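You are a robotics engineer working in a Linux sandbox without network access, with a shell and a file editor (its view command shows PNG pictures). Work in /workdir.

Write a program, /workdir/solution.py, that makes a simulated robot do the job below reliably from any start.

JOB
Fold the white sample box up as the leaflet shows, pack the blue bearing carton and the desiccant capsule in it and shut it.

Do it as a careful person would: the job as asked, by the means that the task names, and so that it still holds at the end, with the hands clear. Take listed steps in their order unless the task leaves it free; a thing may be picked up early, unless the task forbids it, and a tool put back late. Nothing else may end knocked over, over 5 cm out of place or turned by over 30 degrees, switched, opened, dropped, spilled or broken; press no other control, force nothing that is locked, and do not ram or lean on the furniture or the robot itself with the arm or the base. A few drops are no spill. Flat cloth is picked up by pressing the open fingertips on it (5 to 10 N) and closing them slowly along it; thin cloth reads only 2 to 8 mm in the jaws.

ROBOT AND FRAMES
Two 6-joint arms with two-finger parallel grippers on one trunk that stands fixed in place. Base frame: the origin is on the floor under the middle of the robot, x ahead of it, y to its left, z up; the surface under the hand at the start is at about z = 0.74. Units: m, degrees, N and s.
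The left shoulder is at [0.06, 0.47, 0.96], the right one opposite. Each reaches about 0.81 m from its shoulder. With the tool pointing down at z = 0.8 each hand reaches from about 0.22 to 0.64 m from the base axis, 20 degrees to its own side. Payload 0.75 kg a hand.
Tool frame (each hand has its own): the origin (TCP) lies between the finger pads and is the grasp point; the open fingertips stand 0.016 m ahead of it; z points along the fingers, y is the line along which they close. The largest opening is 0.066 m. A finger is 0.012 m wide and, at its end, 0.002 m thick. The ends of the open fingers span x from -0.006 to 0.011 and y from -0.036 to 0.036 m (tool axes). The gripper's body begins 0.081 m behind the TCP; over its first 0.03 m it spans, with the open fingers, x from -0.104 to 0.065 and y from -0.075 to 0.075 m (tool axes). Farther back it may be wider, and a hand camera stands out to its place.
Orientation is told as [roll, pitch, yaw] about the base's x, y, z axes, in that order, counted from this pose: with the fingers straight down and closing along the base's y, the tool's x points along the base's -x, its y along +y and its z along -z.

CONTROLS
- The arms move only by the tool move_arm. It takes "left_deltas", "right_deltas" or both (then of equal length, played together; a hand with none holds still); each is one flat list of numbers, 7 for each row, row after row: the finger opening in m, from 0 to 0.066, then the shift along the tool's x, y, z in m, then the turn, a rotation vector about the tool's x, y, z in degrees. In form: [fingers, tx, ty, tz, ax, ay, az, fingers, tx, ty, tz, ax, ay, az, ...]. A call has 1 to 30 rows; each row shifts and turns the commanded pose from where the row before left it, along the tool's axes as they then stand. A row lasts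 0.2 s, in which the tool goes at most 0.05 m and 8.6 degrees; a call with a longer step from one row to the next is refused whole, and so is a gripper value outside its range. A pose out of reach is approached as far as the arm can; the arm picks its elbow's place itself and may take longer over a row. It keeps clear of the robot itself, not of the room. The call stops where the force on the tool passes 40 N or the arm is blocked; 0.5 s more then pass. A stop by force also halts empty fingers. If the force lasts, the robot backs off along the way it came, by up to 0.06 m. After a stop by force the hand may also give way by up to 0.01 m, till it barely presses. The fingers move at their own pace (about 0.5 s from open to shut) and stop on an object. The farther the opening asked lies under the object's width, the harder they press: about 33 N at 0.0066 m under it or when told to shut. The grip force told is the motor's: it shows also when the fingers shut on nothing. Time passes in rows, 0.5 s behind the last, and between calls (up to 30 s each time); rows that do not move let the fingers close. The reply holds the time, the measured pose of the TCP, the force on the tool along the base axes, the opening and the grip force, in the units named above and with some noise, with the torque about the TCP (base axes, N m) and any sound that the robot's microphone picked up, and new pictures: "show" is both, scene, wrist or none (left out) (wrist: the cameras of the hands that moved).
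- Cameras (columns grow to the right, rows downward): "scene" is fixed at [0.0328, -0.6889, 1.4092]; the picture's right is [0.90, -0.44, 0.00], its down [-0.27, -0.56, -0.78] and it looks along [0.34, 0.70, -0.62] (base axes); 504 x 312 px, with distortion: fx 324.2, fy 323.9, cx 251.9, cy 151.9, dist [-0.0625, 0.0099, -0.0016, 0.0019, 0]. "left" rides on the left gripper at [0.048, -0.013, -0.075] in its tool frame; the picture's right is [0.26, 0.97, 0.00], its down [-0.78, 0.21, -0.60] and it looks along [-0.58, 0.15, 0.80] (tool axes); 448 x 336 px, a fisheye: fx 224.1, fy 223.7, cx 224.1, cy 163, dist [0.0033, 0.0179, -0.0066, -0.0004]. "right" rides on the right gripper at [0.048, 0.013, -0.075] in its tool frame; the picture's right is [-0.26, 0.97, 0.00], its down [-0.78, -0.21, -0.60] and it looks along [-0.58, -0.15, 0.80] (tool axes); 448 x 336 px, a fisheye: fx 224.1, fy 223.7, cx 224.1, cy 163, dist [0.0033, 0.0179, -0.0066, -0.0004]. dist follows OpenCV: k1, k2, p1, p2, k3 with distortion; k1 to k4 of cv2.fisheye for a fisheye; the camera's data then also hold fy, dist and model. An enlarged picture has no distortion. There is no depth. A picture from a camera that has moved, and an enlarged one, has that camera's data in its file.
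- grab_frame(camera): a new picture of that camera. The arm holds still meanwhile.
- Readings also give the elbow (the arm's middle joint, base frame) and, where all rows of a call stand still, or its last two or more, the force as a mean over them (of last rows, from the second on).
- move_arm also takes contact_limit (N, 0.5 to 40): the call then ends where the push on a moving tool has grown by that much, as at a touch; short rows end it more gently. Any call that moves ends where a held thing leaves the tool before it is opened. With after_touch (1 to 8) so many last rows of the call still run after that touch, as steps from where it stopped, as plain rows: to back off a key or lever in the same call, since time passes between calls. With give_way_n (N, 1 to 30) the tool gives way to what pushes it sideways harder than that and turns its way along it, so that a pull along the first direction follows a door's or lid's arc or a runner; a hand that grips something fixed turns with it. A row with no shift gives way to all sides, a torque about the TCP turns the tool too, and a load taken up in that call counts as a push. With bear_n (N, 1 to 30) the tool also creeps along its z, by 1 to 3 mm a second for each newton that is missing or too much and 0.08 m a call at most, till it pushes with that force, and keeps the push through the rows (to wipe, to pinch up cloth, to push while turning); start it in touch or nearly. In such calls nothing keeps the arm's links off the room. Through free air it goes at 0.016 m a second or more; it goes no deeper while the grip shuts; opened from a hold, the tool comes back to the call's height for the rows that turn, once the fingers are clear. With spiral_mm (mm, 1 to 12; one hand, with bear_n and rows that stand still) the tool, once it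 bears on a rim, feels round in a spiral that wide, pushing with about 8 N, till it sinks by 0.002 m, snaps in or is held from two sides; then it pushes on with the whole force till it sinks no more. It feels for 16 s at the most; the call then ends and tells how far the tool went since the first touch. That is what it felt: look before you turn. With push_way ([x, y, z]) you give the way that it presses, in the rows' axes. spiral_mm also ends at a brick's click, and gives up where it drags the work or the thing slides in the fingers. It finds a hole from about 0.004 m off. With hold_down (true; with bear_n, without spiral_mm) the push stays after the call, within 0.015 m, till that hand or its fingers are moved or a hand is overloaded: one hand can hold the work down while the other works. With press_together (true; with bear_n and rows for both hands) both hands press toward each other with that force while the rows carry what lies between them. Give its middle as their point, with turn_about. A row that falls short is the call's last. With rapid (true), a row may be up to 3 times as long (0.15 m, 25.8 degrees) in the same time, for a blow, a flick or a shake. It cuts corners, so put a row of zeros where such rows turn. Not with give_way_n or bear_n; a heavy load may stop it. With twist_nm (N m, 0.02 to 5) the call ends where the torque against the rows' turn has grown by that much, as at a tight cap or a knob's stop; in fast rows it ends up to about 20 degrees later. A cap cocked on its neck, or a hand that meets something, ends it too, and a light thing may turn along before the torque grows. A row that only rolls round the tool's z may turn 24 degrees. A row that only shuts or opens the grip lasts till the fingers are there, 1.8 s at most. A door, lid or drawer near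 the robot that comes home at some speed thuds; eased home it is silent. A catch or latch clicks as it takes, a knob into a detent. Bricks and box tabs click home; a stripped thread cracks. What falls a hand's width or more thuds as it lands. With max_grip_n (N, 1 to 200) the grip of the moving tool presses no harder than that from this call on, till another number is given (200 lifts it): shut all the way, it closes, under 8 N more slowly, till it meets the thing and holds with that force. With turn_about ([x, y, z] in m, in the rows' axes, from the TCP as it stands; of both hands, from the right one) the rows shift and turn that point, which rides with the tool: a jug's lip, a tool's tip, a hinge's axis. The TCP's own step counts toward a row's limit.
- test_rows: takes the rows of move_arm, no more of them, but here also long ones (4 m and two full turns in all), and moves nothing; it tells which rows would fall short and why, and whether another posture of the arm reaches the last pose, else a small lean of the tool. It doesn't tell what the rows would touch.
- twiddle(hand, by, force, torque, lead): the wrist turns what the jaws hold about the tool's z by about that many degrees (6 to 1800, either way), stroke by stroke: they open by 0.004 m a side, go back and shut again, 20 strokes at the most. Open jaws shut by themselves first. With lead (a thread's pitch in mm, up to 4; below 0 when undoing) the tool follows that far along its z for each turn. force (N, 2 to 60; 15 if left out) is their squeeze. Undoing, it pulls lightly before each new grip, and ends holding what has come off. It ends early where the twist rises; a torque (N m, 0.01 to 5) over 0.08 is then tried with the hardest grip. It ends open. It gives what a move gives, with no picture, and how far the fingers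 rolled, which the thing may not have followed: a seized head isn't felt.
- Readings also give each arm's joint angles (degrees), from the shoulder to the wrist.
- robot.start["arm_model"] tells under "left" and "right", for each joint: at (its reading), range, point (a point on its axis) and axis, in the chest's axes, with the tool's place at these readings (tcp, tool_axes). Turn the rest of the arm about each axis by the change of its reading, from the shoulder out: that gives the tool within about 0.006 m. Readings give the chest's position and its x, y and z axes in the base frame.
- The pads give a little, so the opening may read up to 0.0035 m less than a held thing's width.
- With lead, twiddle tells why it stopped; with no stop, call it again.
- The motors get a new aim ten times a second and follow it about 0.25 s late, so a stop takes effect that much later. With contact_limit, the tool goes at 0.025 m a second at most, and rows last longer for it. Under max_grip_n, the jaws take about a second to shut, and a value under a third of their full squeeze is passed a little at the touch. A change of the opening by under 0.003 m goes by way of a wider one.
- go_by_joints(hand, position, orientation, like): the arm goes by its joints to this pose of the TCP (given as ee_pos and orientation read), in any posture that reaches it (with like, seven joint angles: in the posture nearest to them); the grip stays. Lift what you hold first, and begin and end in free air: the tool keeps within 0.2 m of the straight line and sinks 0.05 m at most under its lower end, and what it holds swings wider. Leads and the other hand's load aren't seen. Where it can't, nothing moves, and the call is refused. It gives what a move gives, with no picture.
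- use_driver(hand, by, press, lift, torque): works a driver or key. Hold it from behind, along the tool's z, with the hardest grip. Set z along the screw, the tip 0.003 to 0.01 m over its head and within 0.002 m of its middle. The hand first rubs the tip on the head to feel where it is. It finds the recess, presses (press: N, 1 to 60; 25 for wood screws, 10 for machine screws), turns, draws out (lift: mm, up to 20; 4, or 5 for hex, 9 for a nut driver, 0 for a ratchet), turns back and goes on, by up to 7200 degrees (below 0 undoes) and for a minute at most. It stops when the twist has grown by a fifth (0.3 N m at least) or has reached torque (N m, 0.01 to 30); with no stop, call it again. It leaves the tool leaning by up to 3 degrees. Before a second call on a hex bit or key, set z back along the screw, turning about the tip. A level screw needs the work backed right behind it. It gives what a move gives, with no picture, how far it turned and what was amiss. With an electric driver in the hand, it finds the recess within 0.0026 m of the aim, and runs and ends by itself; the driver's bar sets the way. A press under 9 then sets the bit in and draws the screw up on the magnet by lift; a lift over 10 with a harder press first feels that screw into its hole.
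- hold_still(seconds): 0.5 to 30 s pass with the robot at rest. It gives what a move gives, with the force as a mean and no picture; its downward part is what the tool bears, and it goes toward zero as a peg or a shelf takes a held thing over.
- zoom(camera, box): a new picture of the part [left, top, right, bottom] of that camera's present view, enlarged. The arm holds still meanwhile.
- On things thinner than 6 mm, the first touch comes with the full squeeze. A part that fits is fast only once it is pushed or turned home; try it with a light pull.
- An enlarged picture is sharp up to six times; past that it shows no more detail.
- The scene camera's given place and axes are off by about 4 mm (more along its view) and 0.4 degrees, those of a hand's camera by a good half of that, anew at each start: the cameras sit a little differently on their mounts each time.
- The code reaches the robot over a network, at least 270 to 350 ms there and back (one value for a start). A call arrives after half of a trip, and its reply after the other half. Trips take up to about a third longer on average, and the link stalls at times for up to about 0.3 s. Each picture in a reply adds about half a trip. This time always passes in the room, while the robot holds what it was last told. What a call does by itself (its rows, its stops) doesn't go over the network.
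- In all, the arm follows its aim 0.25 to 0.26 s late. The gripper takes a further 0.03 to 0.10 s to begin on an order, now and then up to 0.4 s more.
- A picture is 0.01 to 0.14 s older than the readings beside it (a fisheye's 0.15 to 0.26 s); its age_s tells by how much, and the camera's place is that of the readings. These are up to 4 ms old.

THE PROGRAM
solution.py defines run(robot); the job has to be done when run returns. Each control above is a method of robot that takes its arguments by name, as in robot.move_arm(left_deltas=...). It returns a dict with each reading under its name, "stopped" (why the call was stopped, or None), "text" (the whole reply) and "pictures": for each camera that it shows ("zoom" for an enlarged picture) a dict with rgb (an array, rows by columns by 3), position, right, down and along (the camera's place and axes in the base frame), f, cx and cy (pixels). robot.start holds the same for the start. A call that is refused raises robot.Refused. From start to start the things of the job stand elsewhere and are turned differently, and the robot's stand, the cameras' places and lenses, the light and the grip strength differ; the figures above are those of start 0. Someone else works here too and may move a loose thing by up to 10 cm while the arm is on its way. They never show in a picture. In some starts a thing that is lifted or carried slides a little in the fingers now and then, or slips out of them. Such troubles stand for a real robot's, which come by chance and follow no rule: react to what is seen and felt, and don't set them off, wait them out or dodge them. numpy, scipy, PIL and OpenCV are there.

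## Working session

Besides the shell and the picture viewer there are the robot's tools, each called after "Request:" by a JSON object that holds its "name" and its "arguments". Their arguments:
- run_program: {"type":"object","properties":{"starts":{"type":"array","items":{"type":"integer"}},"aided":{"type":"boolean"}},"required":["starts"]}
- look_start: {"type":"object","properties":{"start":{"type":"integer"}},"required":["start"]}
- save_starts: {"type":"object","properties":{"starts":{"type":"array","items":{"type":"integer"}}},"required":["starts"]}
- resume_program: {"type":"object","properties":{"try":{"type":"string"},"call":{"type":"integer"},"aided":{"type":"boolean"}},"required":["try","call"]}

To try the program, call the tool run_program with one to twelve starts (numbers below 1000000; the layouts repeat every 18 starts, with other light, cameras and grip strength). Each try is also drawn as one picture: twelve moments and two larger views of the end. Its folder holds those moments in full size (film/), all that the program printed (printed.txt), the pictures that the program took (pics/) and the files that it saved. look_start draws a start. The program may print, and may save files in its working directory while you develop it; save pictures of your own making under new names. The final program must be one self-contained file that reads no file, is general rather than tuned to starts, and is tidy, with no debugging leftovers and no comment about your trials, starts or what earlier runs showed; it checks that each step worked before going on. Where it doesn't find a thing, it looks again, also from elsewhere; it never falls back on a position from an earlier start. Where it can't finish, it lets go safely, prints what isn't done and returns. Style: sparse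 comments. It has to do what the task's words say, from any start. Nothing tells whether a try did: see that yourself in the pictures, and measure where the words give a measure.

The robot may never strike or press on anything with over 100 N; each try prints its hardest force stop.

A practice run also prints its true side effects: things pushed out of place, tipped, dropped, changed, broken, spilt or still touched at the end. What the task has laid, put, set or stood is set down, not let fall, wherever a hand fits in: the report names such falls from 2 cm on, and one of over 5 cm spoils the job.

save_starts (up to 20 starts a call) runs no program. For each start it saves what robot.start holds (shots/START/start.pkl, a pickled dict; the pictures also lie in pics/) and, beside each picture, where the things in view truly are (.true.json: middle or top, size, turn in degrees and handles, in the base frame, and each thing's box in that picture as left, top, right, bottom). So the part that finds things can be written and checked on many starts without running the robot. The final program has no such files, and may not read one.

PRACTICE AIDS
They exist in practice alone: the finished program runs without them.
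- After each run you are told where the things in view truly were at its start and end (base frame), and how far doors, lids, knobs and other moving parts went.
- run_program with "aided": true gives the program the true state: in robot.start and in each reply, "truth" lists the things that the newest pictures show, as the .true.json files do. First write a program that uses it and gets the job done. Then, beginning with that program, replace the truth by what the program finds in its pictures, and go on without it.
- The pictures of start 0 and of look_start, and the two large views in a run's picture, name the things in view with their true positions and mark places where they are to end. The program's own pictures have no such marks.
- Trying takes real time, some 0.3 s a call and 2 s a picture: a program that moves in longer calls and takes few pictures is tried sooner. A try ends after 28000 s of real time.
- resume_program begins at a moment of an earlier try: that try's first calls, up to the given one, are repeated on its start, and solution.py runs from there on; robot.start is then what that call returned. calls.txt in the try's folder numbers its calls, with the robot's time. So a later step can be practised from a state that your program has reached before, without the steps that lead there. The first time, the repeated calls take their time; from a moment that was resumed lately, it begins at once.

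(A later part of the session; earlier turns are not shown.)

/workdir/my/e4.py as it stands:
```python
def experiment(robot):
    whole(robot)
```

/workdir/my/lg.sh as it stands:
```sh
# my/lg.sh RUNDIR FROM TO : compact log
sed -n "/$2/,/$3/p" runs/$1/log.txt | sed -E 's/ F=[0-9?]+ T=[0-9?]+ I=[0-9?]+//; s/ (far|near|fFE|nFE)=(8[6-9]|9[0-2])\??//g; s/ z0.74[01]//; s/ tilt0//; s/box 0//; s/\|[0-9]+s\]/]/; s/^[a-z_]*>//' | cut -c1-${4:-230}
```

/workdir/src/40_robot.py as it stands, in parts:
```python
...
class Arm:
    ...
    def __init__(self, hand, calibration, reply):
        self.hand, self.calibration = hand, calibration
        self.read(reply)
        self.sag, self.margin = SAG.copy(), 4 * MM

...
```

```bash
cd /workdir; cat my/t30.py; grep -n -B12 "out of reach" runs/107_start2032/text.txt | cut -c1-200 | grep -v left_; sh my/lg.sh 107_start2032 "after fold the far back ear" "CHECKPOINT back ears" 250
```

```text
# clearance of commanded poses to the plate, over recorded runs
import sys,pickle,glob,runpy,numpy as np,os,collections
G=runpy.run_path('/workdir/solution.py'); G=G['run'].__globals__; globals().update({k:v for k,v in G.items() if not k.startswith('__')})
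def dense(P):
    from itertools import combinations
    return np.vstack([P]+[a+(b-a)*t for a,b in combinations(P,2) for t in (.2,.4,.6,.8)])
NM='f+ f- root+ root- rail motor wrist bracket strut lens'.split()
def clear(h,p,R,gap):
    out=[]
    for n,P in zip(NM,hand_parts(h,gap)):
        W=dense(P)@R.T+p
        d=np.c_[W[:,0]-PLATE_EDGE,W[:,2]-PLATE_TOP]
        s=np.where(d.max(1)>0,np.linalg.norm(np.maximum(d,0),axis=1),d.max(1)); k=s.argmin()
        out.append((s[k]/MM,n,(W[k]).round(3)))
    return min(out,key=lambda t:t[0])
if __name__=='__main__':
  for d in sorted(glob.glob('runs/09[3-9]*')+glob.glob('runs/1*')):
    f=open(d+'/wrench.pkl','rb'); rows=[]
    try:
        while 1: rows.append(pickle.load(f))
    except EOFError: pass
    best=collections.defaultdict(lambda:(99,))
    for n,(st,stop),arms,r in rows:
        for h,(cmd,sag,lag,moved) in arms.items():
            if not moved or cmd[0][0]>.33 or cmd[0][2]>.9: continue
            c=clear(h,*cmd,r[h+'_finger_gap'])
            key=h[0]+':'+[s for s in st if s not in('move','play','g','go','hold','<lambda>')][-1]
            if c[0]<best[key][0]: best[key]=(c[0],c[1],n)
    print(d[5:],' '.join(f'{k}={v[0]:.0f}({v[1]},{v[2]})' for k,v in sorted(best.items(),key=lambda t:t[1][0]) if v[0]<22))
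3570-right_ee_pos: [0.253, -0.1769, 0.7881]
3571-right_orientation: [11.2, 20.1, -79.3]
3572-right_ft_force: [0.0, 0.3, 3.4]
3573-right_torque: [-0.06, 0.22, 0.15]
3574-right_finger_gap: 0.0402
3575-right_gripper_force: 0.1
3576-right_joint angles: [52.6, 14.5, 0.0, 137.0, 46.9, 9.7, 88.8]
3577-right_elbow: [0.1426, -0.3644, 1.2351]
3578:right hand out of reach, approached as far as the arm can: row 18 (row 18: the arm would meet the robot's body; short by 0.005 m and 0.0 degrees)
^after fold the far back ear
go [263] .350 -0.074 0.0 fBE=88 nBE=-34 nW=1 |l [ 1 22 4] e[1 2 1] g66 F[-1 0 23] |r*[ -87 -101  38] e[1 4 6] g40 F[-0 0 3] 
let_go [266] .350 -0.074 0.0 fBE=88 nBE=-34 nW=1 |l*[ 0 36 80] e[-1 -0 -2] g66 F[ 1 -1 -8] |r [-86 -98 40] e[1 0 0] g40 F[-3 -3 2] 
let_go [267] .350 -0.074 0.0 fBE=88 nBE=-34 nW=1 |l [ 1 36 81] e[ 0 -1 -1] g66 F[ 0 -2 -8] |r*[ -88 -114 119] e[3 1 4] g55 F[ 1 -1 -8] 
go [268] .350 -0.074 0.0 fBE=88 nBE=-34 nW=1 |l*[-82 114 161] e[ 2 -1 1] g66 F[ 9 -12 -4] |r [ -88 -113 120] e[3 2 5] g55 F[ 2 1 -7] 
go [269] .350 -0.074 0.0 fBE=88 nBE=-34 nW=1 |l [-83 114 161] e[ 1 -1 1] g66 F[ 9 -11 -2] |r*[ -81 -114 161] e[2 1 1] g66 F[-8 -6 -1] 
^err 0 1 -0  q0.41
^after fold the near back ear
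go [273] .350 -0.074 0.0 fBE=88 nBE=-34 nW=1 |l*[-0 21 19] e[-0 1 1] g66 F[ 2 -2 4] |r [ -80 -112 162] e[3 2 2] g66 F[-5 -4 0] 
hold [274] .350 -0.075 0.0 fBE=88 nBE=-34 nW=1 |l*[ 0 19 4] e[ 0 -1 1] g66 F[ 1 -3 20] |r [ -79 -112 162] e[3 2 2] g66 F[-4 -4 -0] 
go [275] .350 -0.074 0.0 fBE=88 nBE=-34 nW=1 |l [ 0 19 4] e[ 0 -1 1] g66 F[ 2 -3 21] |r*[ -87 -100  32] e[ 0 5 -0] g40 F[-4 -5 3] 
fold_ear [276] .350 -0.074 0.0 fBE=88 nBE=171 nW=1 |l [ 0 19 4] e[ 0 -1 1] g66 F[ 2 -4 21] |r*[-39 -42 26] e[-0 1 -2] g40 F[ 5 4 -3] 
fold_ear [277] .350 -0.074 0.0 fBE=88 nBE=90 nW=1 |l [ 0 19 4] e[ 0 -1 1] g66 F[ 2 -3 21] |r*[ -26 -104  87] e[2 1 2] g40 F[-0 1 -8] 
go [278] .350 -0.074 0.0 fBE=88 nBE=90 nW=1 |l [ 0 19 4] e[ 0 -1 1] g66 F[ 1 -4 21] |r*[ -82 -114 161] e[0 0 1] g66 F[-8 -6 0] 
^err 0 1 -0  q0.45
^after fold the near back ear
CHECKPOINT back ears call 280
```

```bash
cd /workdir; sed -i 's/self.sag, self.margin = SAG.copy(), 4 \* MM/self.sag, self.margin = SAG.copy(), 6 * MM/' src/40_robot.py; python3 build.py my/e4.py; NOBOX=1 LIM=6 LX=.4925 python3 my/mock.py 0 | tail -20
```

```text
  ! crease_top:1425<front_rolled:1883<persist:1941 joint=3(left q2)
DONE
clock 774
```

Request:
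{"name": "run_program", "arguments": {"starts": [2034,2050,2035,2036,2037,2038,2040,2044,2048,2049], "aided": true}}

```text
start 2034: the program ran to its end; ended at 1072 s after 423 calls; force stops 0; side effects: none; picture: runs/108_start2034/film.png
truly, at the start (base frame, m): white sample box middle [0.343, -0.057, 0.741], turned 166.0 degrees; blue bearing carton middle [0.365, 0.347, 0.75], turned 60.0 degrees; white sample box inside top [0.343, -0.059, 0.743], turned 166.0 degrees; desiccant capsule middle [0.341, 0.203, 0.75], turned 69.0 degrees; white sample box inner wall middle [0.383, 0.099, 0.741], turned to 0.0 degrees (shut 90.0, open 0.0); white sample box right side middle [0.245, -0.033, 0.741], turned to -0.0 degrees (shut 90.0, open 0.0); white sample box wall top middle [0.376, 0.073, 0.741], turned to -0.0 degrees (shut 90.0, open 0.0); white sample box right front ear middle [0.271, 0.071, 0.741], turned to -0.0 degrees (shut 90.0, open 0.0); white sample box front wall middle [0.369, 0.046, 0.741], turned to -0.0 degrees (shut 90.0, open 0.0); white sample box right back ear middle [0.22, -0.135, 0.741], turned to 0.0 degrees (shut 90.0, open 0.0); white sample box back wall middle [0.317, -0.16, 0.741], turned to -0.0 degrees (shut 90.0, open 0.0); white sample box left side middle [0.441, -0.082, 0.741], turned to -0.0 degrees (shut 90.0, open 0.0); white sample box left front ear middle [0.467, 0.022, 0.741], turned to -0.0 degrees (shut 90.0, open 0.0); white sample box left back ear middle [0.415, -0.185, 0.741], turned to 0.0 degrees (shut 90.0, open 0.0); white sample box right lid wing middle [0.204, -0.239, 0.741], turned to 0.0 degrees (shut 90.0, open 0.0); white sample box lid middle [0.293, -0.258, 0.741],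 turned to 0.0 degrees (shut 90.0, open 0.0)
truly, at the end (base frame, m): white sample box middle [0.357, -0.079, 0.741], turned -179.0 degrees; white sample box inside top [0.358, -0.081, 0.743], turned -179.0 degrees; white sample box right back ear middle [0.31, -0.159, 0.766], turned to 89.4 degrees (shut 90.0, open 0.0); white sample box back wall middle [0.359, -0.162, 0.766], turned to 87.4 degrees (shut 90.0, open 0.0); white sample box lid middle [0.358, -0.086, 0.79], turned to 92.6 degrees (shut 90.0, open 0.0); white sample box right lid wing middle [0.286, -0.085, 0.771], turned to 91.1 degrees (shut 90.0, open 0.0); white sample box right side middle [0.281, -0.081, 0.766], turned to 89.2 degrees (shut 90.0, open 0.0); white sample box left side middle [0.434, -0.077, 0.766], turned to 89.2 degrees (shut 90.0, open 0.0); white sample box wall top middle [0.356, 0.0, 0.791], turned to 89.5 degrees (shut 90.0, open 0.0); leaflet middle [0.606, -0.22, 0.873], turned -99.0 degrees; white sample box lid flap middle [0.356, -0.009, 0.77], turned to 86.4 degrees (shut 90.0, open 0.0); white sample box right front ear middle [0.308, -0.002, 0.766], turned to 89.6 degrees (shut 90.0, open 0.0); white sample box front wall middle [0.356, 0.003, 0.766], turned to 89.4 degrees (shut 90.0, open 0.0); white sample box inner wall middle [0.356, -0.004, 0.766], turned to 90.3 degrees (shut 90.0, open 0.0)
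truly, parts that move: white sample box inner wall turns from 90 (shut) to 0 (open) degrees: 0 at the start, 0 to 109.9 on the way, 90.3 at the end; white sample box right side turns from 90 (shut) to 0 (open) degrees: -0 at the start, -0.1 to 160.6 on the way, 89.2 at the end; white sample box wall top turns from 90 (shut) to 0 (open) degrees: -0 at the start, -0.5 to 107.2 on the way, 89.5 at the end; white sample box right front ear turns from 90 (shut) to 0 (open) degrees: -0 at the start, -76.4 to 172 on the way, 89.6 at the end; white sample box front wall turns from 90 (shut) to 0 (open) degrees: -0 at the start, -0.2 to 90.7 on the way, 89.4 at the end; white sample box right back ear turns from 90 (shut) to 0 (open) degrees: 0 at the start, -76.4 to 172 on the way, 89.4 at the end; white sample box back wall turns from 90 (shut) to 0 (open) degrees: -0 at the start, -0 to 90.5 on the way, 87.4 at the end; white sample box left side turns from 90 (shut) to 0 (open) degrees: -0 at the start, -0 to 149.1 on the way, 89.2 at the end
   ## heard click, click
trying to fold the near back ear: the right hand fell short
DONE

start 2050: the program ran to its end; ended at 1192 s after 469 calls; force stops 4, the hardest at 44 N; side effects: none; picture: runs/108_start2050/film.png
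truly, at the start (base frame, m): white sample box middle [0.397, -0.188, 0.741], turned 164.0 degrees; blue bearing carton middle [0.284, 0.148, 0.75], turned 122.0 degrees; white sample box inside top [0.397, -0.189, 0.743], turned 164.0 degrees; desiccant capsule middle [0.231, 0.255, 0.75], turned -20.0 degrees; white sample box right side middle [0.3, -0.159, 0.741], turned to -0.0 degrees (shut 90.0, open 0.0); white sample box right front ear middle [0.33, -0.056, 0.741], turned to -0.0 degrees (shut 90.0, open 0.0); white sample box right back ear middle [0.271, -0.261, 0.741], turned to 0.0 degrees (shut 90.0, open 0.0); white sample box front wall middle [0.427, -0.086, 0.741], turned to -0.0 degrees (shut 90.0, open 0.0); white sample box back wall middle [0.368, -0.29, 0.741], turned to -0.0 degrees (shut 90.0, open 0.0); white sample box wall top middle [0.435, -0.059, 0.741], turned to -0.0 degrees (shut 90.0, open 0.0); white sample box inner wall middle [0.442, -0.032, 0.741], turned to 0.0 degrees (shut 90.0, open 0.0); white sample box left side middle [0.494, -0.216, 0.741], turned to -0.0 degrees (shut 90.0, open 0.0); white sample box left front ear middle [0.524, -0.113, 0.741], turned to -0.0 degrees (shut 90.0, open 0.0); white sample box right lid wing middle [0.251, -0.364, 0.741], turned to 0.0 degrees (shut 90.0, open 0.0); white sample box left back ear middle [0.465, -0.317, 0.741], turned to 0.0 degrees (shut 90.0, open 0.0); white sample box lid middle [0.339, -0.387, 0.741], turned to 0.0 degrees (shut 90.0, open 0.0)
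truly, at the end (base frame, m): white sample box middle [0.379, -0.038, 0.741], turned -169.0 degrees; blue bearing carton middle [0.382, -0.077, 0.753], turned -170.0 degrees; white sample box inside top [0.379, -0.04, 0.743], turned -169.0 degrees; desiccant capsule middle [0.374, -0.022, 0.753], turned 4.0 degrees; white sample box right lid wing middle [0.322, -0.119, 0.85], turned to 92.3 degrees (shut 90.0, open 0.0); white sample box lid middle [0.395, -0.123, 0.853], turned to 55.8 degrees (shut 90.0, open 0.0); white sample box lid flap middle [0.388, -0.085, 0.939], turned to 28.9 degrees (shut 90.0, open 0.0); white sample box right back ear middle [0.345, -0.125, 0.766], turned to 88.6 degrees (shut 90.0, open 0.0); white sample box back wall middle [0.397, -0.133, 0.761], turned to 52.8 degrees (shut 90.0, open 0.0); white sample box left lid wing middle [0.463, -0.091, 0.85], turned to 88.4 degrees (shut 90.0, open 0.0); white sample box left back ear middle [0.442, -0.107, 0.766], turned to 87.1 degrees (shut 90.0, open 0.0); white sample box right side middle [0.303, -0.053, 0.766], turned to 89.2 degrees (shut 90.0, open 0.0); white sample box wall top middle [0.363, 0.039, 0.791], turned to 88.8 degrees (shut 90.0, open 0.0); white sample box front wall middle [0.363, 0.042, 0.766], turned to 89.4 degrees (shut 90.0, open 0.0); white sample box inner wall middle [0.364, 0.035, 0.766], turned to 90.3 degrees (shut 90.0, open 0.0); white sample box left side middle [0.454, -0.023, 0.766], turned to 89.3 degrees (shut 90.0, open 0.0)
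truly, parts that move: white sample box right side turns from 90 (shut) to 0 (open) degrees: -0 at the start, -0.1 to 160.7 on the way, 89.2 at the end; white sample box right front ear turns from 90 (shut) to 0 (open) degrees: -0 at the start, -76.5 to 172 on the way, 89.6 at the end; white sample box right back ear turns from 90 (shut) to 0 (open) degrees: 0 at the start, -76.5 to 170.6 on the way, 88.6 at the end; white sample box front wall turns from 90 (shut) to 0 (open) degrees: -0 at the start, -0.3 to 90.7 on the way, 89.4 at the end; white sample box back wall turns from 90 (shut) to 0 (open) degrees: -0 at the start, -0.4 to 90.5 on the way, 52.8 at the end; white sample box wall top turns from 90 (shut) to 0 (open) degrees: -0 at the start, -0.6 to 99.6 on the way, 88.8 at the end; white sample box inner wall turns from 90 (shut) to 0 (open) degrees: 0 at the start, 0 to 110.1 on the way, 90.3 at the end; white sample box left side turns from 90 (shut) to 0 (open) degrees: -0 at the start, -0 to 149.4 on the way, 89.3 at the end
   ## heard click, click
trying to lift the lid's edge: stopped in row 6 (left hand): the force on the tool passed its limit at 40 N (the readings are from after the stop); the commanded pose is now the measured one
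trying to pack the capsule: the capsule is not where it was
trying to shut the lid: stopped in row 6 (right hand): the force on the tool passed its limit at 40 N (the readings are from after the stop); the commanded pose is now the measured one
trying to shut the lid: stopped in row 14 (right hand): the force on the tool passed its limit at 40 N (the readings are from after the stop); the commanded pose is now the measured one
trying to shut the lid: stopped in row 14 (right hand): the force on the tool passed its limit at 44 N (the readings are from after the stop); the commanded pose is now the measured one
achieve:1672 < achieve:2154 < shut:1915 < persist:1941 < whole:2163 < experiment:2169 < run:2062 Unfinished('shut the lid')

start 2035: the program ran to its end; ended at 1000 s after 375 calls; force stops 0; side effects: none; picture: runs/108_start2035/film.png
truly, at the start (base frame, m): white sample box middle [0.351, -0.089, 0.741], turned -172.0 degrees; blue bearing carton middle [0.442, 0.104, 0.75], turned -62.0 degrees; white sample box inside top [0.352, -0.091, 0.743], turned -172.0 degrees; desiccant capsule middle [0.291, 0.199, 0.75], turned -21.0 degrees; white sample box inner wall middle [0.33, 0.071, 0.741], turned to 0.0 degrees (shut 90.0, open 0.0); white sample box right side middle [0.251, -0.102, 0.741], turned to -0.0 degrees (shut 90.0, open 0.0); white sample box back wall middle [0.366, -0.194, 0.741], turned to -0.0 degrees (shut 90.0, open 0.0); white sample box wall top middle [0.334, 0.044, 0.741], turned to -0.0 degrees (shut 90.0, open 0.0); white sample box right back ear middle [0.265, -0.207, 0.741], turned to 0.0 degrees (shut 90.0, open 0.0); white sample box left side middle [0.452, -0.075, 0.741], turned to -0.0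 degrees (shut 90.0, open 0.0); white sample box front wall middle [0.337, 0.017, 0.741], turned to -0.0 degrees (shut 90.0, open 0.0); white sample box left front ear middle [0.437, 0.031, 0.741], turned to -0.0 degrees (shut 90.0, open 0.0); white sample box right front ear middle [0.237, 0.004, 0.741], turned to -0.0 degrees (shut 90.0, open 0.0); white sample box left back ear middle [0.466, -0.18, 0.741], turned to 0.0 degrees (shut 90.0, open 0.0); white sample box lid middle [0.379, -0.294, 0.741], turned to 0.0 degrees (shut 90.0, open 0.0); white sample box right lid wing middle [0.289, -0.31, 0.741], turned to 0.0 degrees (shut 90.0, open 0.0)
truly, at the end (base frame, m): white sample box middle [0.35, -0.08, 0.741], turned -180.0 degrees; white sample box inside top [0.35, -0.082, 0.743], turned -180.0 degrees; white sample box right back ear middle [0.301, -0.159, 0.766], turned to 89.4 degrees (shut 90.0, open 0.0); white sample box back wall middle [0.351, -0.163, 0.766], turned to 87.4 degrees (shut 90.0, open 0.0); white sample box lid middle [0.35, -0.087, 0.79], turned to 92.8 degrees (shut 90.0, open 0.0); white sample box right lid wing middle [0.279, -0.085, 0.771], turned to 91.2 degrees (shut 90.0, open 0.0); white sample box right side middle [0.273, -0.081, 0.766], turned to 89.3 degrees (shut 90.0, open 0.0); white sample box left side middle [0.427, -0.08, 0.766], turned to 89.3 degrees (shut 90.0, open 0.0); white sample box wall top middle [0.35, -0.002, 0.791], turned to 88.5 degrees (shut 90.0, open 0.0); white sample box lid flap middle [0.35, -0.01, 0.77], turned to 86.9 degrees (shut 90.0, open 0.0); white sample box right front ear middle [0.302, -0.002, 0.766], turned to 89.6 degrees (shut 90.0, open 0.0); white sample box front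 wall middle [0.35, 0.002, 0.766], turned to 89.4 degrees (shut 90.0, open 0.0); white sample box inner wall middle [0.35, -0.006, 0.766], turned to 90.7 degrees (shut 90.0, open 0.0); leaflet middle [0.669, -0.115, 0.873], turned -78.0 degrees
truly, parts that move: white sample box inner wall turns from 90 (shut) to 0 (open) degrees: 0 at the start, 0 to 109.9 on the way, 90.7 at the end; white sample box right side turns from 90 (shut) to 0 (open) degrees: -0 at the start, -0.1 to 160.6 on the way, 89.3 at the end; white sample box back wall turns from 90 (shut) to 0 (open) degrees: -0 at the start, -0 to 90.5 on the way, 87.4 at the end; white sample box wall top turns from 90 (shut) to 0 (open) degrees: -0 at the start, -0.5 to 97 on the way, 88.5 at the end; white sample box right back ear turns from 90 (shut) to 0 (open) degrees: 0 at the start, -75.9 to 170.3 on the way, 89.4 at the end; white sample box left side turns from 90 (shut) to 0 (open) degrees: -0 at the start, -0.1 to 148.8 on the way, 89.3 at the end; white sample box front wall turns from 90 (shut) to 0 (open) degrees: -0 at the start, -0.1 to 90.6 on the way, 89.4 at the end; white sample box left front ear turns from 90 (shut) to 0 (open) degrees: -0 at the start, -34 to 159.6 on the way, 89.6 at the end
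   ## heard click, click
DONE

start 2036: the program ran to its end; ended at 1059 s after 407 calls; force stops 0; side effects: none; picture: runs/108_start2036/film.png
truly, at the start (base frame, m): white sample box middle [0.443, -0.219, 0.741], turned -149.0 degrees; blue bearing carton middle [0.44, 0.159, 0.75], turned 68.0 degrees; white sample box inside top [0.443, -0.221, 0.743], turned -149.0 degrees; desiccant capsule middle [0.557, 0.073, 0.75], turned -76.0 degrees; white sample box right side middle [0.356, -0.272, 0.741], turned to -0.0 degrees (shut 90.0, open 0.0); white sample box right front ear middle [0.3, -0.18, 0.741], turned to -0.0 degrees (shut 90.0, open 0.0); white sample box front wall middle [0.387, -0.129, 0.741], turned to -0.0 degrees (shut 90.0, open 0.0); white sample box wall top middle [0.372, -0.105, 0.741], turned to -0.0 degrees (shut 90.0, open 0.0); white sample box inner wall middle [0.358, -0.081, 0.741], turned to 0.0 degrees (shut 90.0, open 0.0); white sample box right back ear middle [0.412, -0.362, 0.741], turned to 0.0 degrees (shut 90.0, open 0.0); white sample box back wall middle [0.498, -0.31, 0.741], turned to -0.0 degrees (shut 90.0, open 0.0); white sample box left side middle [0.529, -0.166, 0.741], turned to -0.0 degrees (shut 90.0, open 0.0); white sample box left front ear middle [0.473, -0.075, 0.741], turned to -0.0 degrees (shut 90.0, open 0.0); white sample box left back ear middle [0.584, -0.257, 0.741], turned to 0.0 degrees (shut 90.0, open 0.0); white sample box right lid wing middle [0.475, -0.446, 0.741], turned to 0.0 degrees (shut 90.0, open 0.0); white sample box lid middle [0.551, -0.396, 0.741], turned to 0.0 degrees (shut 90.0, open 0.0)
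truly, at the end (base frame, m): white sample box middle [0.354, -0.079, 0.741], turned -180.0 degrees; white sample box inside top [0.354, -0.081, 0.743], turned -180.0 degrees; white sample box right back ear middle [0.305, -0.158, 0.766], turned to 89.4 degrees (shut 90.0, open 0.0); white sample box back wall middle [0.355, -0.162, 0.766], turned to 87.4 degrees (shut 90.0, open 0.0); white sample box lid middle [0.354, -0.087, 0.79], turned to 92.6 degrees (shut 90.0, open 0.0); white sample box right lid wing middle [0.283, -0.084, 0.772], turned to 91.3 degrees (shut 90.0, open 0.0); white sample box right side middle [0.278, -0.08, 0.766], turned to 89.2 degrees (shut 90.0, open 0.0); white sample box left side middle [0.431, -0.079, 0.766], turned to 89.2 degrees (shut 90.0, open 0.0); white sample box wall top middle [0.354, -0.001, 0.791], turned to 87.7 degrees (shut 90.0, open 0.0); white sample box lid flap middle [0.354, -0.009, 0.77], turned to 87.0 degrees (shut 90.0, open 0.0); white sample box right front ear middle [0.307, -0.001, 0.766], turned to 89.6 degrees (shut 90.0, open 0.0); white sample box front wall middle [0.354, 0.002, 0.766], turned to 89.4 degrees (shut 90.0, open 0.0); white sample box inner wall middle [0.354, -0.005, 0.767], turned to 91.6 degrees (shut 90.0, open 0.0)
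truly, parts that move: white sample box right side turns from 90 (shut) to 0 (open) degrees: -0 at the start, -0 to 160.1 on the way, 89.2 at the end; white sample box right front ear turns from 90 (shut) to 0 (open) degrees: -0 at the start, -74 to 166 on the way, 89.6 at the end; white sample box front wall turns from 90 (shut) to 0 (open) degrees: -0 at the start, -0.2 to 90.5 on the way, 89.4 at the end; white sample box wall top turns from 90 (shut) to 0 (open) degrees: -0 at the start, -0.5 to 97.3 on the way, 87.7 at the end; white sample box inner wall turns from 90 (shut) to 0 (open) degrees: 0 at the start, 0 to 110.9 on the way, 91.6 at the end; white sample box right back ear turns from 90 (shut) to 0 (open) degrees: 0 at the start, -73.9 to 171.1 on the way, 89.4 at the end; white sample box back wall turns from 90 (shut) to 0 (open) degrees: -0 at the start, -0.8 to 90.5 on the way, 87.4 at the end; white sample box left side turns from 90 (shut) to 0 (open) degrees: -0 at the start, -0 to 149.2 on the way, 89.2 at the end
   ## heard click, click
DONE

start 2037: the program ran to its end; ended at 1101 s after 434 calls; force stops 0; side effects: none; picture: runs/108_start2037/film.png
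truly, at the start (base frame, m): white sample box middle [0.365, -0.04, 0.741], turned -171.0 degrees; blue bearing carton middle [0.419, 0.308, 0.75], turned -102.0 degrees; white sample box inside top [0.365, -0.042, 0.743], turned -171.0 degrees; desiccant capsule middle [0.245, 0.352, 0.75], turned 86.0 degrees; white sample box front wall middle [0.347, 0.065, 0.741], turned to -0.0 degrees (shut 90.0, open 0.0); white sample box wall top middle [0.343, 0.093, 0.741], turned to -0.0 degrees (shut 90.0, open 0.0); white sample box right side middle [0.265, -0.056, 0.741], turned to -0.0 degrees (shut 90.0, open 0.0); white sample box right front ear middle [0.247, 0.05, 0.741], turned to -0.0 degrees (shut 90.0, open 0.0); white sample box inner wall middle [0.338, 0.12, 0.741], turned to 0.0 degrees (shut 90.0, open 0.0); white sample box left side middle [0.464, -0.023, 0.741], turned to -0.0 degrees (shut 90.0, open 0.0); white sample box left front ear middle [0.447, 0.083, 0.741], turned to -0.0 degrees (shut 90.0, open 0.0); white sample box back wall middle [0.382, -0.145, 0.741], turned to -0.0 degrees (shut 90.0, open 0.0); white sample box right back ear middle [0.282, -0.161, 0.741], turned to 0.0 degrees (shut 90.0, open 0.0); white sample box left back ear middle [0.482, -0.128, 0.741], turned to 0.0 degrees (shut 90.0, open 0.0); white sample box lid middle [0.399, -0.244, 0.741], turned to 0.0 degrees (shut 90.0, open 0.0); white sample box right lid wing middle [0.31, -0.262, 0.741], turned to 0.0 degrees (shut 90.0, open 0.0)
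truly, at the end (base frame, m): white sample box middle [0.345, -0.074, 0.741], turned 179.0 degrees; white sample box inside top [0.345, -0.075, 0.743], turned 179.0 degrees; white sample box right back ear middle [0.294, -0.151, 0.766], turned to 89.4 degrees (shut 90.0, open 0.0); white sample box back wall middle [0.343, -0.156, 0.766], turned to 87.4 degrees (shut 90.0, open 0.0); white sample box lid middle [0.345, -0.081, 0.79], turned to 92.8 degrees (shut 90.0, open 0.0); white sample box right lid wing middle [0.272, -0.076, 0.771], turned to 87.8 degrees (shut 90.0, open 0.0); white sample box right side middle [0.268, -0.072, 0.766], turned to 89.4 degrees (shut 90.0, open 0.0); white sample box left side middle [0.422, -0.075, 0.766], turned to 89.4 degrees (shut 90.0, open 0.0); white sample box wall top middle [0.346, 0.005, 0.79], turned to 90.7 degrees (shut 90.0, open 0.0); white sample box right front ear middle [0.299, 0.006, 0.766], turned to 89.6 degrees (shut 90.0, open 0.0); white sample box front wall middle [0.347, 0.008, 0.766], turned to 89.4 degrees (shut 90.0, open 0.0); white sample box lid flap middle [0.346, -0.003, 0.77], turned to 86.6 degrees (shut 90.0, open 0.0); white sample box inner wall middle [0.346, 0.001, 0.766], turned to 88.6 degrees (shut 90.0, open 0.0)
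truly, parts that move: white sample box front wall turns from 90 (shut) to 0 (open) degrees: -0 at the start, -0.1 to 91.2 on the way, 89.4 at the end; white sample box wall top turns from 90 (shut) to 0 (open) degrees: -0 at the start, -0.5 to 107.2 on the way, 90.7 at the end; white sample box right side turns from 90 (shut) to 0 (open) degrees: -0 at the start, -0.1 to 161.1 on the way, 89.4 at the end; white sample box right front ear turns from 90 (shut) to 0 (open) degrees: -0 at the start, -78.2 to 172 on the way, 89.6 at the end; white sample box inner wall turns from 90 (shut) to 0 (open) degrees: 0 at the start, -0.3 to 109.4 on the way, 88.6 at the end; white sample box left side turns from 90 (shut) to 0 (open) degrees: -0 at the start, -0.1 to 148.7 on the way, 89.4 at the end; white sample box left front ear turns from 90 (shut) to 0 (open) degrees: -0 at the start, -33.4 to 157.8 on the way, 89.6 at the end; white sample box back wall turns from 90 (shut) to 0 (open) degrees: -0 at the start, -0 to 90.5 on the way, 87.4 at the end
   ## heard click, click
trying to pack the carton: the carton is not square in the fingers
DONE

start 2038: the program ran to its end; ended at 1127 s after 432 calls; force stops 1, the hardest at 40 N; side effects: none; picture: runs/108_start2038/film.png
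truly, at the start (base frame, m): white sample box middle [0.359, -0.254, 0.741], turned 152.0 degrees; blue bearing carton middle [0.365, 0.045, 0.75], turned -134.0 degrees; white sample box inside top [0.358, -0.256, 0.743], turned 152.0 degrees; desiccant capsule middle [0.511, 0.024, 0.75], turned -44.0 degrees; white sample box back wall middle [0.309, -0.348, 0.741], turned to -0.0 degrees (shut 90.0, open 0.0); white sample box left back ear middle [0.398, -0.395, 0.741], turned to 0.0 degrees (shut 90.0, open 0.0); white sample box lid middle [0.261, -0.437, 0.741], turned to 0.0 degrees (shut 90.0, open 0.0); white sample box left lid wing middle [0.34, -0.483, 0.741], turned to 0.0 degrees (shut 90.0, open 0.0); white sample box right back ear middle [0.22, -0.3, 0.741], turned to 0.0 degrees (shut 90.0, open 0.0); white sample box left side middle [0.448, -0.302, 0.741], turned to -0.0 degrees (shut 90.0, open 0.0); white sample box right lid wing middle [0.18, -0.397, 0.741], turned to 0.0 degrees (shut 90.0, open 0.0); white sample box right side middle [0.27, -0.207, 0.741], turned to -0.0 degrees (shut 90.0, open 0.0); white sample box lid flap middle [0.216, -0.522, 0.741], turned to 0.0 degrees (shut 90.0, open 0.0); white sample box right front ear middle [0.32, -0.112, 0.741], turned to -0.0 degrees (shut 90.0, open 0.0); white sample box inner wall middle [0.435, -0.112, 0.741], turned to 0.0 degrees (shut 90.0, open 0.0); white sample box front wall middle [0.409, -0.161, 0.741], turned to -0.0 degrees (shut 90.0, open 0.0)
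truly, at the end (base frame, m): white sample box middle [0.358, -0.079, 0.741], turned 178.0 degrees; white sample box inside top [0.358, -0.081, 0.743], turned 178.0 degrees; white sample box back wall middle [0.356, -0.162, 0.766], turned to 87.4 degrees (shut 90.0, open 0.0); white sample box lid middle [0.358, -0.086, 0.79], turned to 92.8 degrees (shut 90.0, open 0.0); white sample box right lid wing middle [0.287, -0.081, 0.771], turned to 91.4 degrees (shut 90.0, open 0.0); white sample box right side middle [0.282, -0.077, 0.766], turned to 90.0 degrees (shut 90.0, open 0.0); white sample box left side middle [0.435, -0.081, 0.766], turned to 89.3 degrees (shut 90.0, open 0.0); white sample box wall top middle [0.361, -0.001, 0.791], turned to 89.8 degrees (shut 90.0, open 0.0); white sample box lid flap middle [0.36, -0.009, 0.77], turned to 86.8 degrees (shut 90.0, open 0.0); white sample box right front ear middle [0.313, 0.001, 0.766], turned to 89.6 degrees (shut 90.0, open 0.0); white sample box inner wall middle [0.361, -0.004, 0.766], turned to 89.3 degrees (shut 90.0, open 0.0); white sample box front wall middle [0.361, 0.003, 0.766], turned to 89.4 degrees (shut 90.0, open 0.0); leaflet middle [0.736, -0.228, 0.873], turned -90.0 degrees
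truly, parts that move: white sample box back wall turns from 90 (shut) to 0 (open) degrees: -0 at the start, -0.8 to 90.5 on the way, 87.4 at the end; white sample box left back ear turns from 90 (shut) to 0 (open) degrees: 0 at the start, -31.6 to 171.5 on the way, 89.4 at the end; white sample box lid turns from 90 (shut) to 0 (open) degrees: 0 at the start, -0.3 to 92.9 on the way, 92.8 at the end; white sample box left lid wing turns from 90 (shut) to 0 (open) degrees: 0 at the start, 0 to 172 on the way, 91.8 at the end; white sample box right back ear turns from 90 (shut) to 0 (open) degrees: 0 at the start, -77.8 to 170.9 on the way, 89.4 at the end; white sample box left side turns from 90 (shut) to 0 (open) degrees: -0 at the start, -0 to 148.4 on the way, 89.3 at the end; white sample box right lid wing turns from 90 (shut) to 0 (open) degrees: 0 at the start, 0 to 172 on the way, 91.4 at the end; white sample box right side turns from 90 (shut) to 0 (open) degrees: -0 at the start, -0.1 to 161 on the way, 90 at the end
trying to slide the box into place: stopped in row 9 (right hand): the force on the tool passed its limit at 40 N (the readings are from after the stop); the commanded pose is now the measured one
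   ## heard click, click
DONE

start 2040: the program ran to its end; ended at 1133 s after 441 calls; force stops 0; side effects: none; picture: runs/108_start2040/film.png
truly, at the start (base frame, m): white sample box middle [0.322, -0.153, 0.741], turned 156.0 degrees; blue bearing carton middle [0.342, 0.157, 0.75], turned -97.0 degrees; white sample box inside top [0.321, -0.154, 0.743], turned 156.0 degrees; desiccant capsule middle [0.44, 0.158, 0.75], turned -120.0 degrees; white sample box left side middle [0.414, -0.193, 0.741], turned to -0.0 degrees (shut 90.0, open 0.0); white sample box left back ear middle [0.372, -0.29, 0.741], turned to 0.0 degrees (shut 90.0, open 0.0); white sample box left front ear middle [0.457, -0.095, 0.741], turned to -0.0 degrees (shut 90.0, open 0.0); white sample box front wall middle [0.364, -0.055, 0.741], turned to -0.0 degrees (shut 90.0, open 0.0); white sample box back wall middle [0.279, -0.25, 0.741], turned to -0.0 degrees (shut 90.0, open 0.0); white sample box wall top middle [0.375, -0.03, 0.741], turned to -0.0 degrees (shut 90.0, open 0.0); white sample box right side middle [0.229, -0.113, 0.741], turned to -0.0 degrees (shut 90.0, open 0.0); white sample box inner wall middle [0.386, -0.005, 0.741], turned to 0.0 degrees (shut 90.0, open 0.0); leaflet middle [0.622, -0.083, 0.873], turned -83.0 degrees; white sample box right front ear middle [0.272, -0.014, 0.741], turned to -0.0 degrees (shut 90.0, open 0.0); white sample box right back ear middle [0.187, -0.21, 0.741], turned to 0.0 degrees (shut 90.0, open 0.0); white sample box left lid wing middle [0.321, -0.382, 0.741], turned to 0.0 degrees (shut 90.0, open 0.0)
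truly, at the end (base frame, m): white sample box middle [0.355, -0.074, 0.741], turned -179.0 degrees; white sample box inside top [0.355, -0.076, 0.743], turned -179.0 degrees; white sample box back wall middle [0.357, -0.157, 0.766], turned to 87.4 degrees (shut 90.0, open 0.0); white sample box lid middle [0.355, -0.081, 0.79], turned to 92.7 degrees (shut 90.0, open 0.0); white sample box right lid wing middle [0.284, -0.079, 0.771], turned to 91.7 degrees (shut 90.0, open 0.0); white sample box right side middle [0.279, -0.075, 0.766], turned to 89.2 degrees (shut 90.0, open 0.0); white sample box left side middle [0.432, -0.073, 0.766], turned to 89.2 degrees (shut 90.0, open 0.0); white sample box wall top middle [0.354, 0.004, 0.791], turned to 87.5 degrees (shut 90.0, open 0.0); white sample box lid flap middle [0.354, -0.004, 0.77], turned to 87.0 degrees (shut 90.0, open 0.0); white sample box right front ear middle [0.307, 0.003, 0.766], turned to 89.6 degrees (shut 90.0, open 0.0); white sample box front wall middle [0.354, 0.008, 0.766], turned to 89.4 degrees (shut 90.0, open 0.0); white sample box inner wall middle [0.354, 0.001, 0.767], turned to 91.7 degrees (shut 90.0, open 0.0); leaflet middle [0.622, -0.083, 0.873], turned -83.0 degrees
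truly, parts that move: white sample box left side turns from 90 (shut) to 0 (open) degrees: -0 at the start, -0 to 148.8 on the way, 89.2 at the end; white sample box left back ear turns from 90 (shut) to 0 (open) degrees: 0 at the start, -34.1 to 166.3 on the way, 89.4 at the end; white sample box left front ear turns from 90 (shut) to 0 (open) degrees: -0 at the start, -34.2 to 162.1 on the way, 89.6 at the end; white sample box front wall turns from 90 (shut) to 0 (open) degrees: -0 at the start, -0.1 to 90.5 on the way, 89.4 at the end; white sample box back wall turns from 90 (shut) to 0 (open) degrees: -0 at the start, -0 to 90.5 on the way, 87.4 at the end; white sample box wall top turns from 90 (shut) to 0 (open) degrees: -0 at the start, -0.4 to 97.2 on the way, 87.5 at the end; white sample box right side turns from 90 (shut) to 0 (open) degrees: -0 at the start, -0.1 to 154.6 on the way, 89.2 at the end; white sample box inner wall turns from 90 (shut) to 0 (open) degrees: 0 at the start, 0 to 110.2 on the way, 91.7 at the end
   ## heard click, click
DONE

start 2044: the program ran to its end; ended at 1040 s after 394 calls; force stops 0; side effects: none; picture: runs/108_start2044/film.png
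truly, at the start (base frame, m): white sample box middle [0.42, -0.074, 0.741], turned -180.0 degrees; blue bearing carton middle [0.415, 0.257, 0.75], turned 99.0 degrees; white sample box inside top [0.42, -0.075, 0.743], turned -180.0 degrees; desiccant capsule middle [0.535, 0.115, 0.75], turned -140.0 degrees; white sample box right side middle [0.318, -0.074, 0.741], turned to -0.0 degrees (shut 90.0, open 0.0); white sample box inner wall middle [0.419, 0.088, 0.741], turned to 0.0 degrees (shut 90.0, open 0.0); white sample box right front ear middle [0.318, 0.033, 0.741], turned to -0.0 degrees (shut 90.0, open 0.0); white sample box wall top middle [0.419, 0.061, 0.741], turned to -0.0 degrees (shut 90.0, open 0.0); white sample box right back ear middle [0.319, -0.18, 0.741], turned to 0.0 degrees (shut 90.0, open 0.0); white sample box front wall middle [0.419, 0.033, 0.741], turned to -0.0 degrees (shut 90.0, open 0.0); white sample box back wall middle [0.42, -0.18, 0.741], turned to -0.0 degrees (shut 90.0, open 0.0); white sample box left front ear middle [0.52, 0.034, 0.741], turned to -0.0 degrees (shut 90.0, open 0.0); white sample box right lid wing middle [0.33, -0.285, 0.741], turned to 0.0 degrees (shut 90.0, open 0.0); white sample box left side middle [0.521, -0.073, 0.741], turned to -0.0 degrees (shut 90.0, open 0.0); white sample box lid middle [0.421, -0.281, 0.741], turned to 0.0 degrees (shut 90.0, open 0.0); white sample box left back ear middle [0.521, -0.179, 0.741], turned to 0.0 degrees (shut 90.0, open 0.0)
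truly, at the end (base frame, m): white sample box middle [0.355, -0.077, 0.741], turned -177.0 degrees; white sample box inside top [0.355, -0.079, 0.743], turned -177.0 degrees; white sample box back wall middle [0.359, -0.159, 0.766], turned to 87.5 degrees (shut 90.0, open 0.0); white sample box lid middle [0.355, -0.084, 0.79], turned to 93.1 degrees (shut 90.0, open 0.0); white sample box right lid wing middle [0.283, -0.085, 0.771], turned to 89.4 degrees (shut 90.0, open 0.0); white sample box right side middle [0.278, -0.081, 0.766], turned to 89.4 degrees (shut 90.0, open 0.0); white sample box left side middle [0.431, -0.073, 0.766], turned to 89.4 degrees (shut 90.0, open 0.0); white sample box wall top middle [0.35, 0.002, 0.79], turned to 91.2 degrees (shut 90.0, open 0.0); white sample box front wall middle [0.35, 0.005, 0.766], turned to 89.4 degrees (shut 90.0, open 0.0); white sample box lid flap middle [0.351, -0.007, 0.769], turned to 86.5 degrees (shut 90.0, open 0.0); white sample box right front ear middle [0.303, -0.001, 0.766], turned to 89.6 degrees (shut 90.0, open 0.0); white sample box inner wall middle [0.351, -0.002, 0.766], turned to 88.0 degrees (shut 90.0, open 0.0)
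truly, parts that move: white sample box right side turns from 90 (shut) to 0 (open) degrees: -0 at the start, -0 to 160.8 on the way, 89.4 at the end; white sample box inner wall turns from 90 (shut) to 0 (open) degrees: 0 at the start, -0.5 to 109.2 on the way, 88 at the end; white sample box right front ear turns from 90 (shut) to 0 (open) degrees: -0 at the start, -76.9 to 171 on the way, 89.6 at the end; white sample box wall top turns from 90 (shut) to 0 (open) degrees: -0 at the start, -0.6 to 108.3 on the way, 91.2 at the end; white sample box right back ear turns from 90 (shut) to 0 (open) degrees: 0 at the start, -76.8 to 172 on the way, 89.4 at the end; white sample box front wall turns from 90 (shut) to 0 (open) degrees: -0 at the start, -0.2 to 90.8 on the way, 89.4 at the end; white sample box back wall turns from 90 (shut) to 0 (open) degrees: -0 at the start, -0.1 to 90.5 on the way, 87.5 at the end; white sample box left front ear turns from 90 (shut) to 0 (open) degrees: -0 at the start, -39.5 to 161.2 on the way, 89.6 at the end
   ## heard click, click
trying to fold the near back ear: the right hand fell short
DONE

start 2048: the program ran to its end; ended at 1310 s after 530 calls; force stops 10, the hardest at 40 N; side effects: none; picture: runs/108_start2048/film.png
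truly, at the start (base frame, m): white sample box middle [0.38, -0.131, 0.741], turned 150.0 degrees; blue bearing carton middle [0.344, 0.221, 0.75], turned -110.0 degrees; white sample box inside top [0.379, -0.132, 0.743], turned 150.0 degrees; desiccant capsule middle [0.368, 0.104, 0.75], turned -147.0 degrees; white sample box back wall middle [0.326, -0.223, 0.741], turned to -0.0 degrees (shut 90.0, open 0.0); white sample box left side middle [0.467, -0.182, 0.741], turned to -0.0 degrees (shut 90.0, open 0.0); white sample box left back ear middle [0.414, -0.273, 0.741], turned to 0.0 degrees (shut 90.0, open 0.0); white sample box right side middle [0.293, -0.08, 0.741], turned to -0.0 degrees (shut 90.0, open 0.0); white sample box right back ear middle [0.239, -0.171, 0.741], turned to 0.0 degrees (shut 90.0, open 0.0); white sample box front wall middle [0.434, -0.039, 0.741], turned to -0.0 degrees (shut 90.0, open 0.0); white sample box left front ear middle [0.522, -0.089, 0.741], turned to -0.0 degrees (shut 90.0, open 0.0); white sample box lid middle [0.275, -0.31, 0.741], turned to -0.0 degrees (shut 90.0, open 0.0); white sample box wall top middle [0.448, -0.015, 0.741], turned to -0.0 degrees (shut 90.0, open 0.0); white sample box left lid wing middle [0.352, -0.358, 0.741], turned to 0.0 degrees (shut 90.0, open 0.0); white sample box right front ear middle [0.347, 0.013, 0.741], turned to -0.0 degrees (shut 90.0, open 0.0); white sample box inner wall middle [0.462, 0.008, 0.741], turned to -0.0 degrees (shut 90.0, open 0.0)
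truly, at the end (base frame, m): white sample box middle [0.363, -0.054, 0.741], turned -168.0 degrees; white sample box inside top [0.363, -0.056, 0.743], turned -168.0 degrees; white sample box wall top middle [0.347, 0.023, 0.79], turned to 95.1 degrees (shut 90.0, open 0.0); white sample box front wall middle [0.346, 0.026, 0.766], turned to 89.5 degrees (shut 90.0, open 0.0); white sample box lid flap middle [0.348, 0.015, 0.77], turned to 85.4 degrees (shut 90.0, open 0.0); white sample box inner wall middle [0.347, 0.02, 0.766], turned to 85.4 degrees (shut 90.0, open 0.0); white sample box lid middle [0.364, -0.061, 0.79], turned to 92.9 degrees (shut 90.0, open 0.0); white sample box right lid wing middle [0.292, -0.073, 0.771], turned to 87.8 degrees (shut 90.0, open 0.0); white sample box right side middle [0.288, -0.07, 0.766], turned to 89.8 degrees (shut 90.0, open 0.0); white sample box left side middle [0.438, -0.038, 0.766], turned to 89.8 degrees (shut 90.0, open 0.0); white sample box back wall middle [0.38, -0.135, 0.766], turned to 87.4 degrees (shut 90.0, open 0.0)
truly, parts that move: white sample box back wall turns from 90 (shut) to 0 (open) degrees: -0 at the start, -0.4 to 90.5 on the way, 87.4 at the end; white sample box left side turns from 90 (shut) to 0 (open) degrees: -0 at the start, -0 to 147.9 on the way, 89.8 at the end; white sample box left back ear turns from 90 (shut) to 0 (open) degrees: 0 at the start, -30.3 to 168.8 on the way, 89.4 at the end; white sample box right side turns from 90 (shut) to 0 (open) degrees: -0 at the start, -0 to 159.4 on the way, 89.8 at the end; white sample box right back ear turns from 90 (shut) to 0 (open) degrees: 0 at the start, -70.6 to 172 on the way, 89.4 at the end; white sample box front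 wall turns from 90 (shut) to 0 (open) degrees: -0 at the start, -0.1 to 90.7 on the way, 89.5 at the end; white sample box left front ear turns from 90 (shut) to 0 (open) degrees: -0 at the start, -30.3 to 158 on the way, 89.6 at the end; white sample box lid turns from 90 (shut) to 0 (open) degrees: -0 at the start, -0.3 to 92.9 on the way, 92.9 at the end
   ## heard click, click
trying to shut the lid: stopped in row 17 (right hand): the force on the tool passed its limit at 40 N (the readings are from after the stop) (hand on the other arm); the commanded pose is now the measured one
trying to shut the box: stopped in row 5 (left hand): the force on the tool passed its limit at 40 N (the readings are from after the stop) (hand on the other arm); the commanded pose is now the measured one
trying to shut the box: the left hand fell short
trying to shut the box: the left hand fell short
persist:1946 < whole:2163 < experiment:2169 < run:2062 Unfinished('shut the box')

start 2049: the program ran to its end; ended at 138 s after 63 calls; force stops 0; side effects: none; picture: runs/108_start2049/film.png
truly, at the start (base frame, m): white sample box middle [0.328, -0.04, 0.741], turned 143.0 degrees; blue bearing carton middle [0.45, 0.221, 0.75], turned 174.0 degrees; white sample box inside top [0.327, -0.042, 0.743], turned 143.0 degrees; desiccant capsule middle [0.543, 0.084, 0.75], turned -35.0 degrees; white sample box left side middle [0.408, -0.101, 0.741], turned to -0.0 degrees (shut 90.0, open 0.0); white sample box back wall middle [0.264, -0.125, 0.741], turned to -0.0 degrees (shut 90.0, open 0.0); white sample box left back ear middle [0.344, -0.186, 0.741], turned to 0.0 degrees (shut 90.0, open 0.0); white sample box right side middle [0.247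, 0.021, 0.741], turned to 0.0 degrees (shut 90.0, open 0.0); white sample box front wall middle [0.392, 0.044, 0.741], turned to -0.0 degrees (shut 90.0, open 0.0); white sample box left front ear middle [0.473, -0.016, 0.741], turned to -0.0 degrees (shut 90.0, open 0.0); white sample box right back ear middle [0.183, -0.064, 0.741], turned to 0.0 degrees (shut 90.0, open 0.0); white sample box wall top middle [0.409, 0.067, 0.741], turned to -0.0 degrees (shut 90.0, open 0.0); white sample box lid middle [0.203, -0.206, 0.741], turned to -0.0 degrees (shut 90.0, open 0.0); white sample box right front ear middle [0.312, 0.106, 0.741], turned to -0.0 degrees (shut 90.0, open 0.0); white sample box left lid wing middle [0.273, -0.263, 0.741], turned to 0.0 degrees (shut 90.0, open 0.0); white sample box inner wall middle [0.425, 0.089, 0.741], turned to -0.0 degrees (shut 90.0, open 0.0)
truly, at the end (base frame, m): white sample box middle [0.328, -0.04, 0.741], turned 143.0 degrees; blue bearing carton middle [0.45, 0.221, 0.75], turned 174.0 degrees; white sample box inside top [0.327, -0.042, 0.743], turned 143.0 degrees; desiccant capsule middle [0.619, 0.062, 0.75], turned -42.0 degrees; white sample box left lid wing middle [0.273, -0.263, 0.741], turned to 0.0 degrees (shut 90.0, open 0.0); white sample box left back ear middle [0.344, -0.186, 0.741], turned to 0.0 degrees (shut 90.0, open 0.0); white sample box lid middle [0.203, -0.206, 0.741], turned to -0.0 degrees (shut 90.0, open 0.0); white sample box back wall middle [0.264, -0.125, 0.741], turned to -0.0 degrees (shut 90.0, open 0.0); white sample box lid flap middle [0.145, -0.282, 0.741], turned to 0.0 degrees (shut 90.0, open 0.0); white sample box right front ear middle [0.312, 0.106, 0.741], turned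 to -0.0 degrees (shut 90.0, open 0.0); white sample box left side middle [0.408, -0.101, 0.741], turned to -0.0 degrees (shut 90.0, open 0.0); white sample box right lid wing middle [0.128, -0.153, 0.741], turned to 0.0 degrees (shut 90.0, open 0.0); white sample box inner wall middle [0.425, 0.089, 0.741], turned to -0.0 degrees (shut 90.0, open 0.0); white sample box wall top middle [0.409, 0.067, 0.741], turned to -0.0 degrees (shut 90.0, open 0.0); white sample box right back ear middle [0.183, -0.064, 0.741], turned to 0.0 degrees (shut 90.0, open 0.0); white sample box front wall middle [0.392, 0.044, 0.741], turned to -0.0 degrees (shut 90.0, open 0.0)
truly, parts that move: white sample box left side turns from 90 (shut) to 0 (open) degrees: -0 at the start, -0 to -0 on the way, -0 at the end; white sample box back wall turns from 90 (shut) to 0 (open) degrees: -0 at the start, -0 to -0 on the way, -0 at the end; white sample box left back ear turns from 90 (shut) to 0 (open) degrees: 0 at the start, 0 to 0 on the way, 0 at the end; white sample box right side turns from 90 (shut) to 0 (open) degrees: 0 at the start, 0 to 0 on the way, 0 at the end; white sample box front wall turns from 90 (shut) to 0 (open) degrees: -0 at the start, -0 to -0 on the way, -0 at the end; white sample box left front ear turns from 90 (shut) to 0 (open) degrees: -0 at the start, -0 to -0 on the way, -0 at the end; white sample box right back ear turns from 90 (shut) to 0 (open) degrees: 0 at the start, 0 to 0 on the way, 0 at the end; white sample box wall top turns from 90 (shut) to 0 (open) degrees: -0 at the start, -0 to -0 on the way, -0 at the end
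trying to move the capsule aside: the capsule is not where it was
trying to move the capsule aside: the left hand cannot reach [0.621 0.063 0.772]
trying to move the capsule aside: the left hand cannot reach [0.62  0.063 0.772]
trying to move the capsule aside: the left hand cannot reach [0.621 0.063 0.772]
achieve:1672 < achieve:2154 < clear_table:1807 < persist:1941 < whole:2163 < experiment:2169 < run:2062 Unfinished('move the capsule aside')
```

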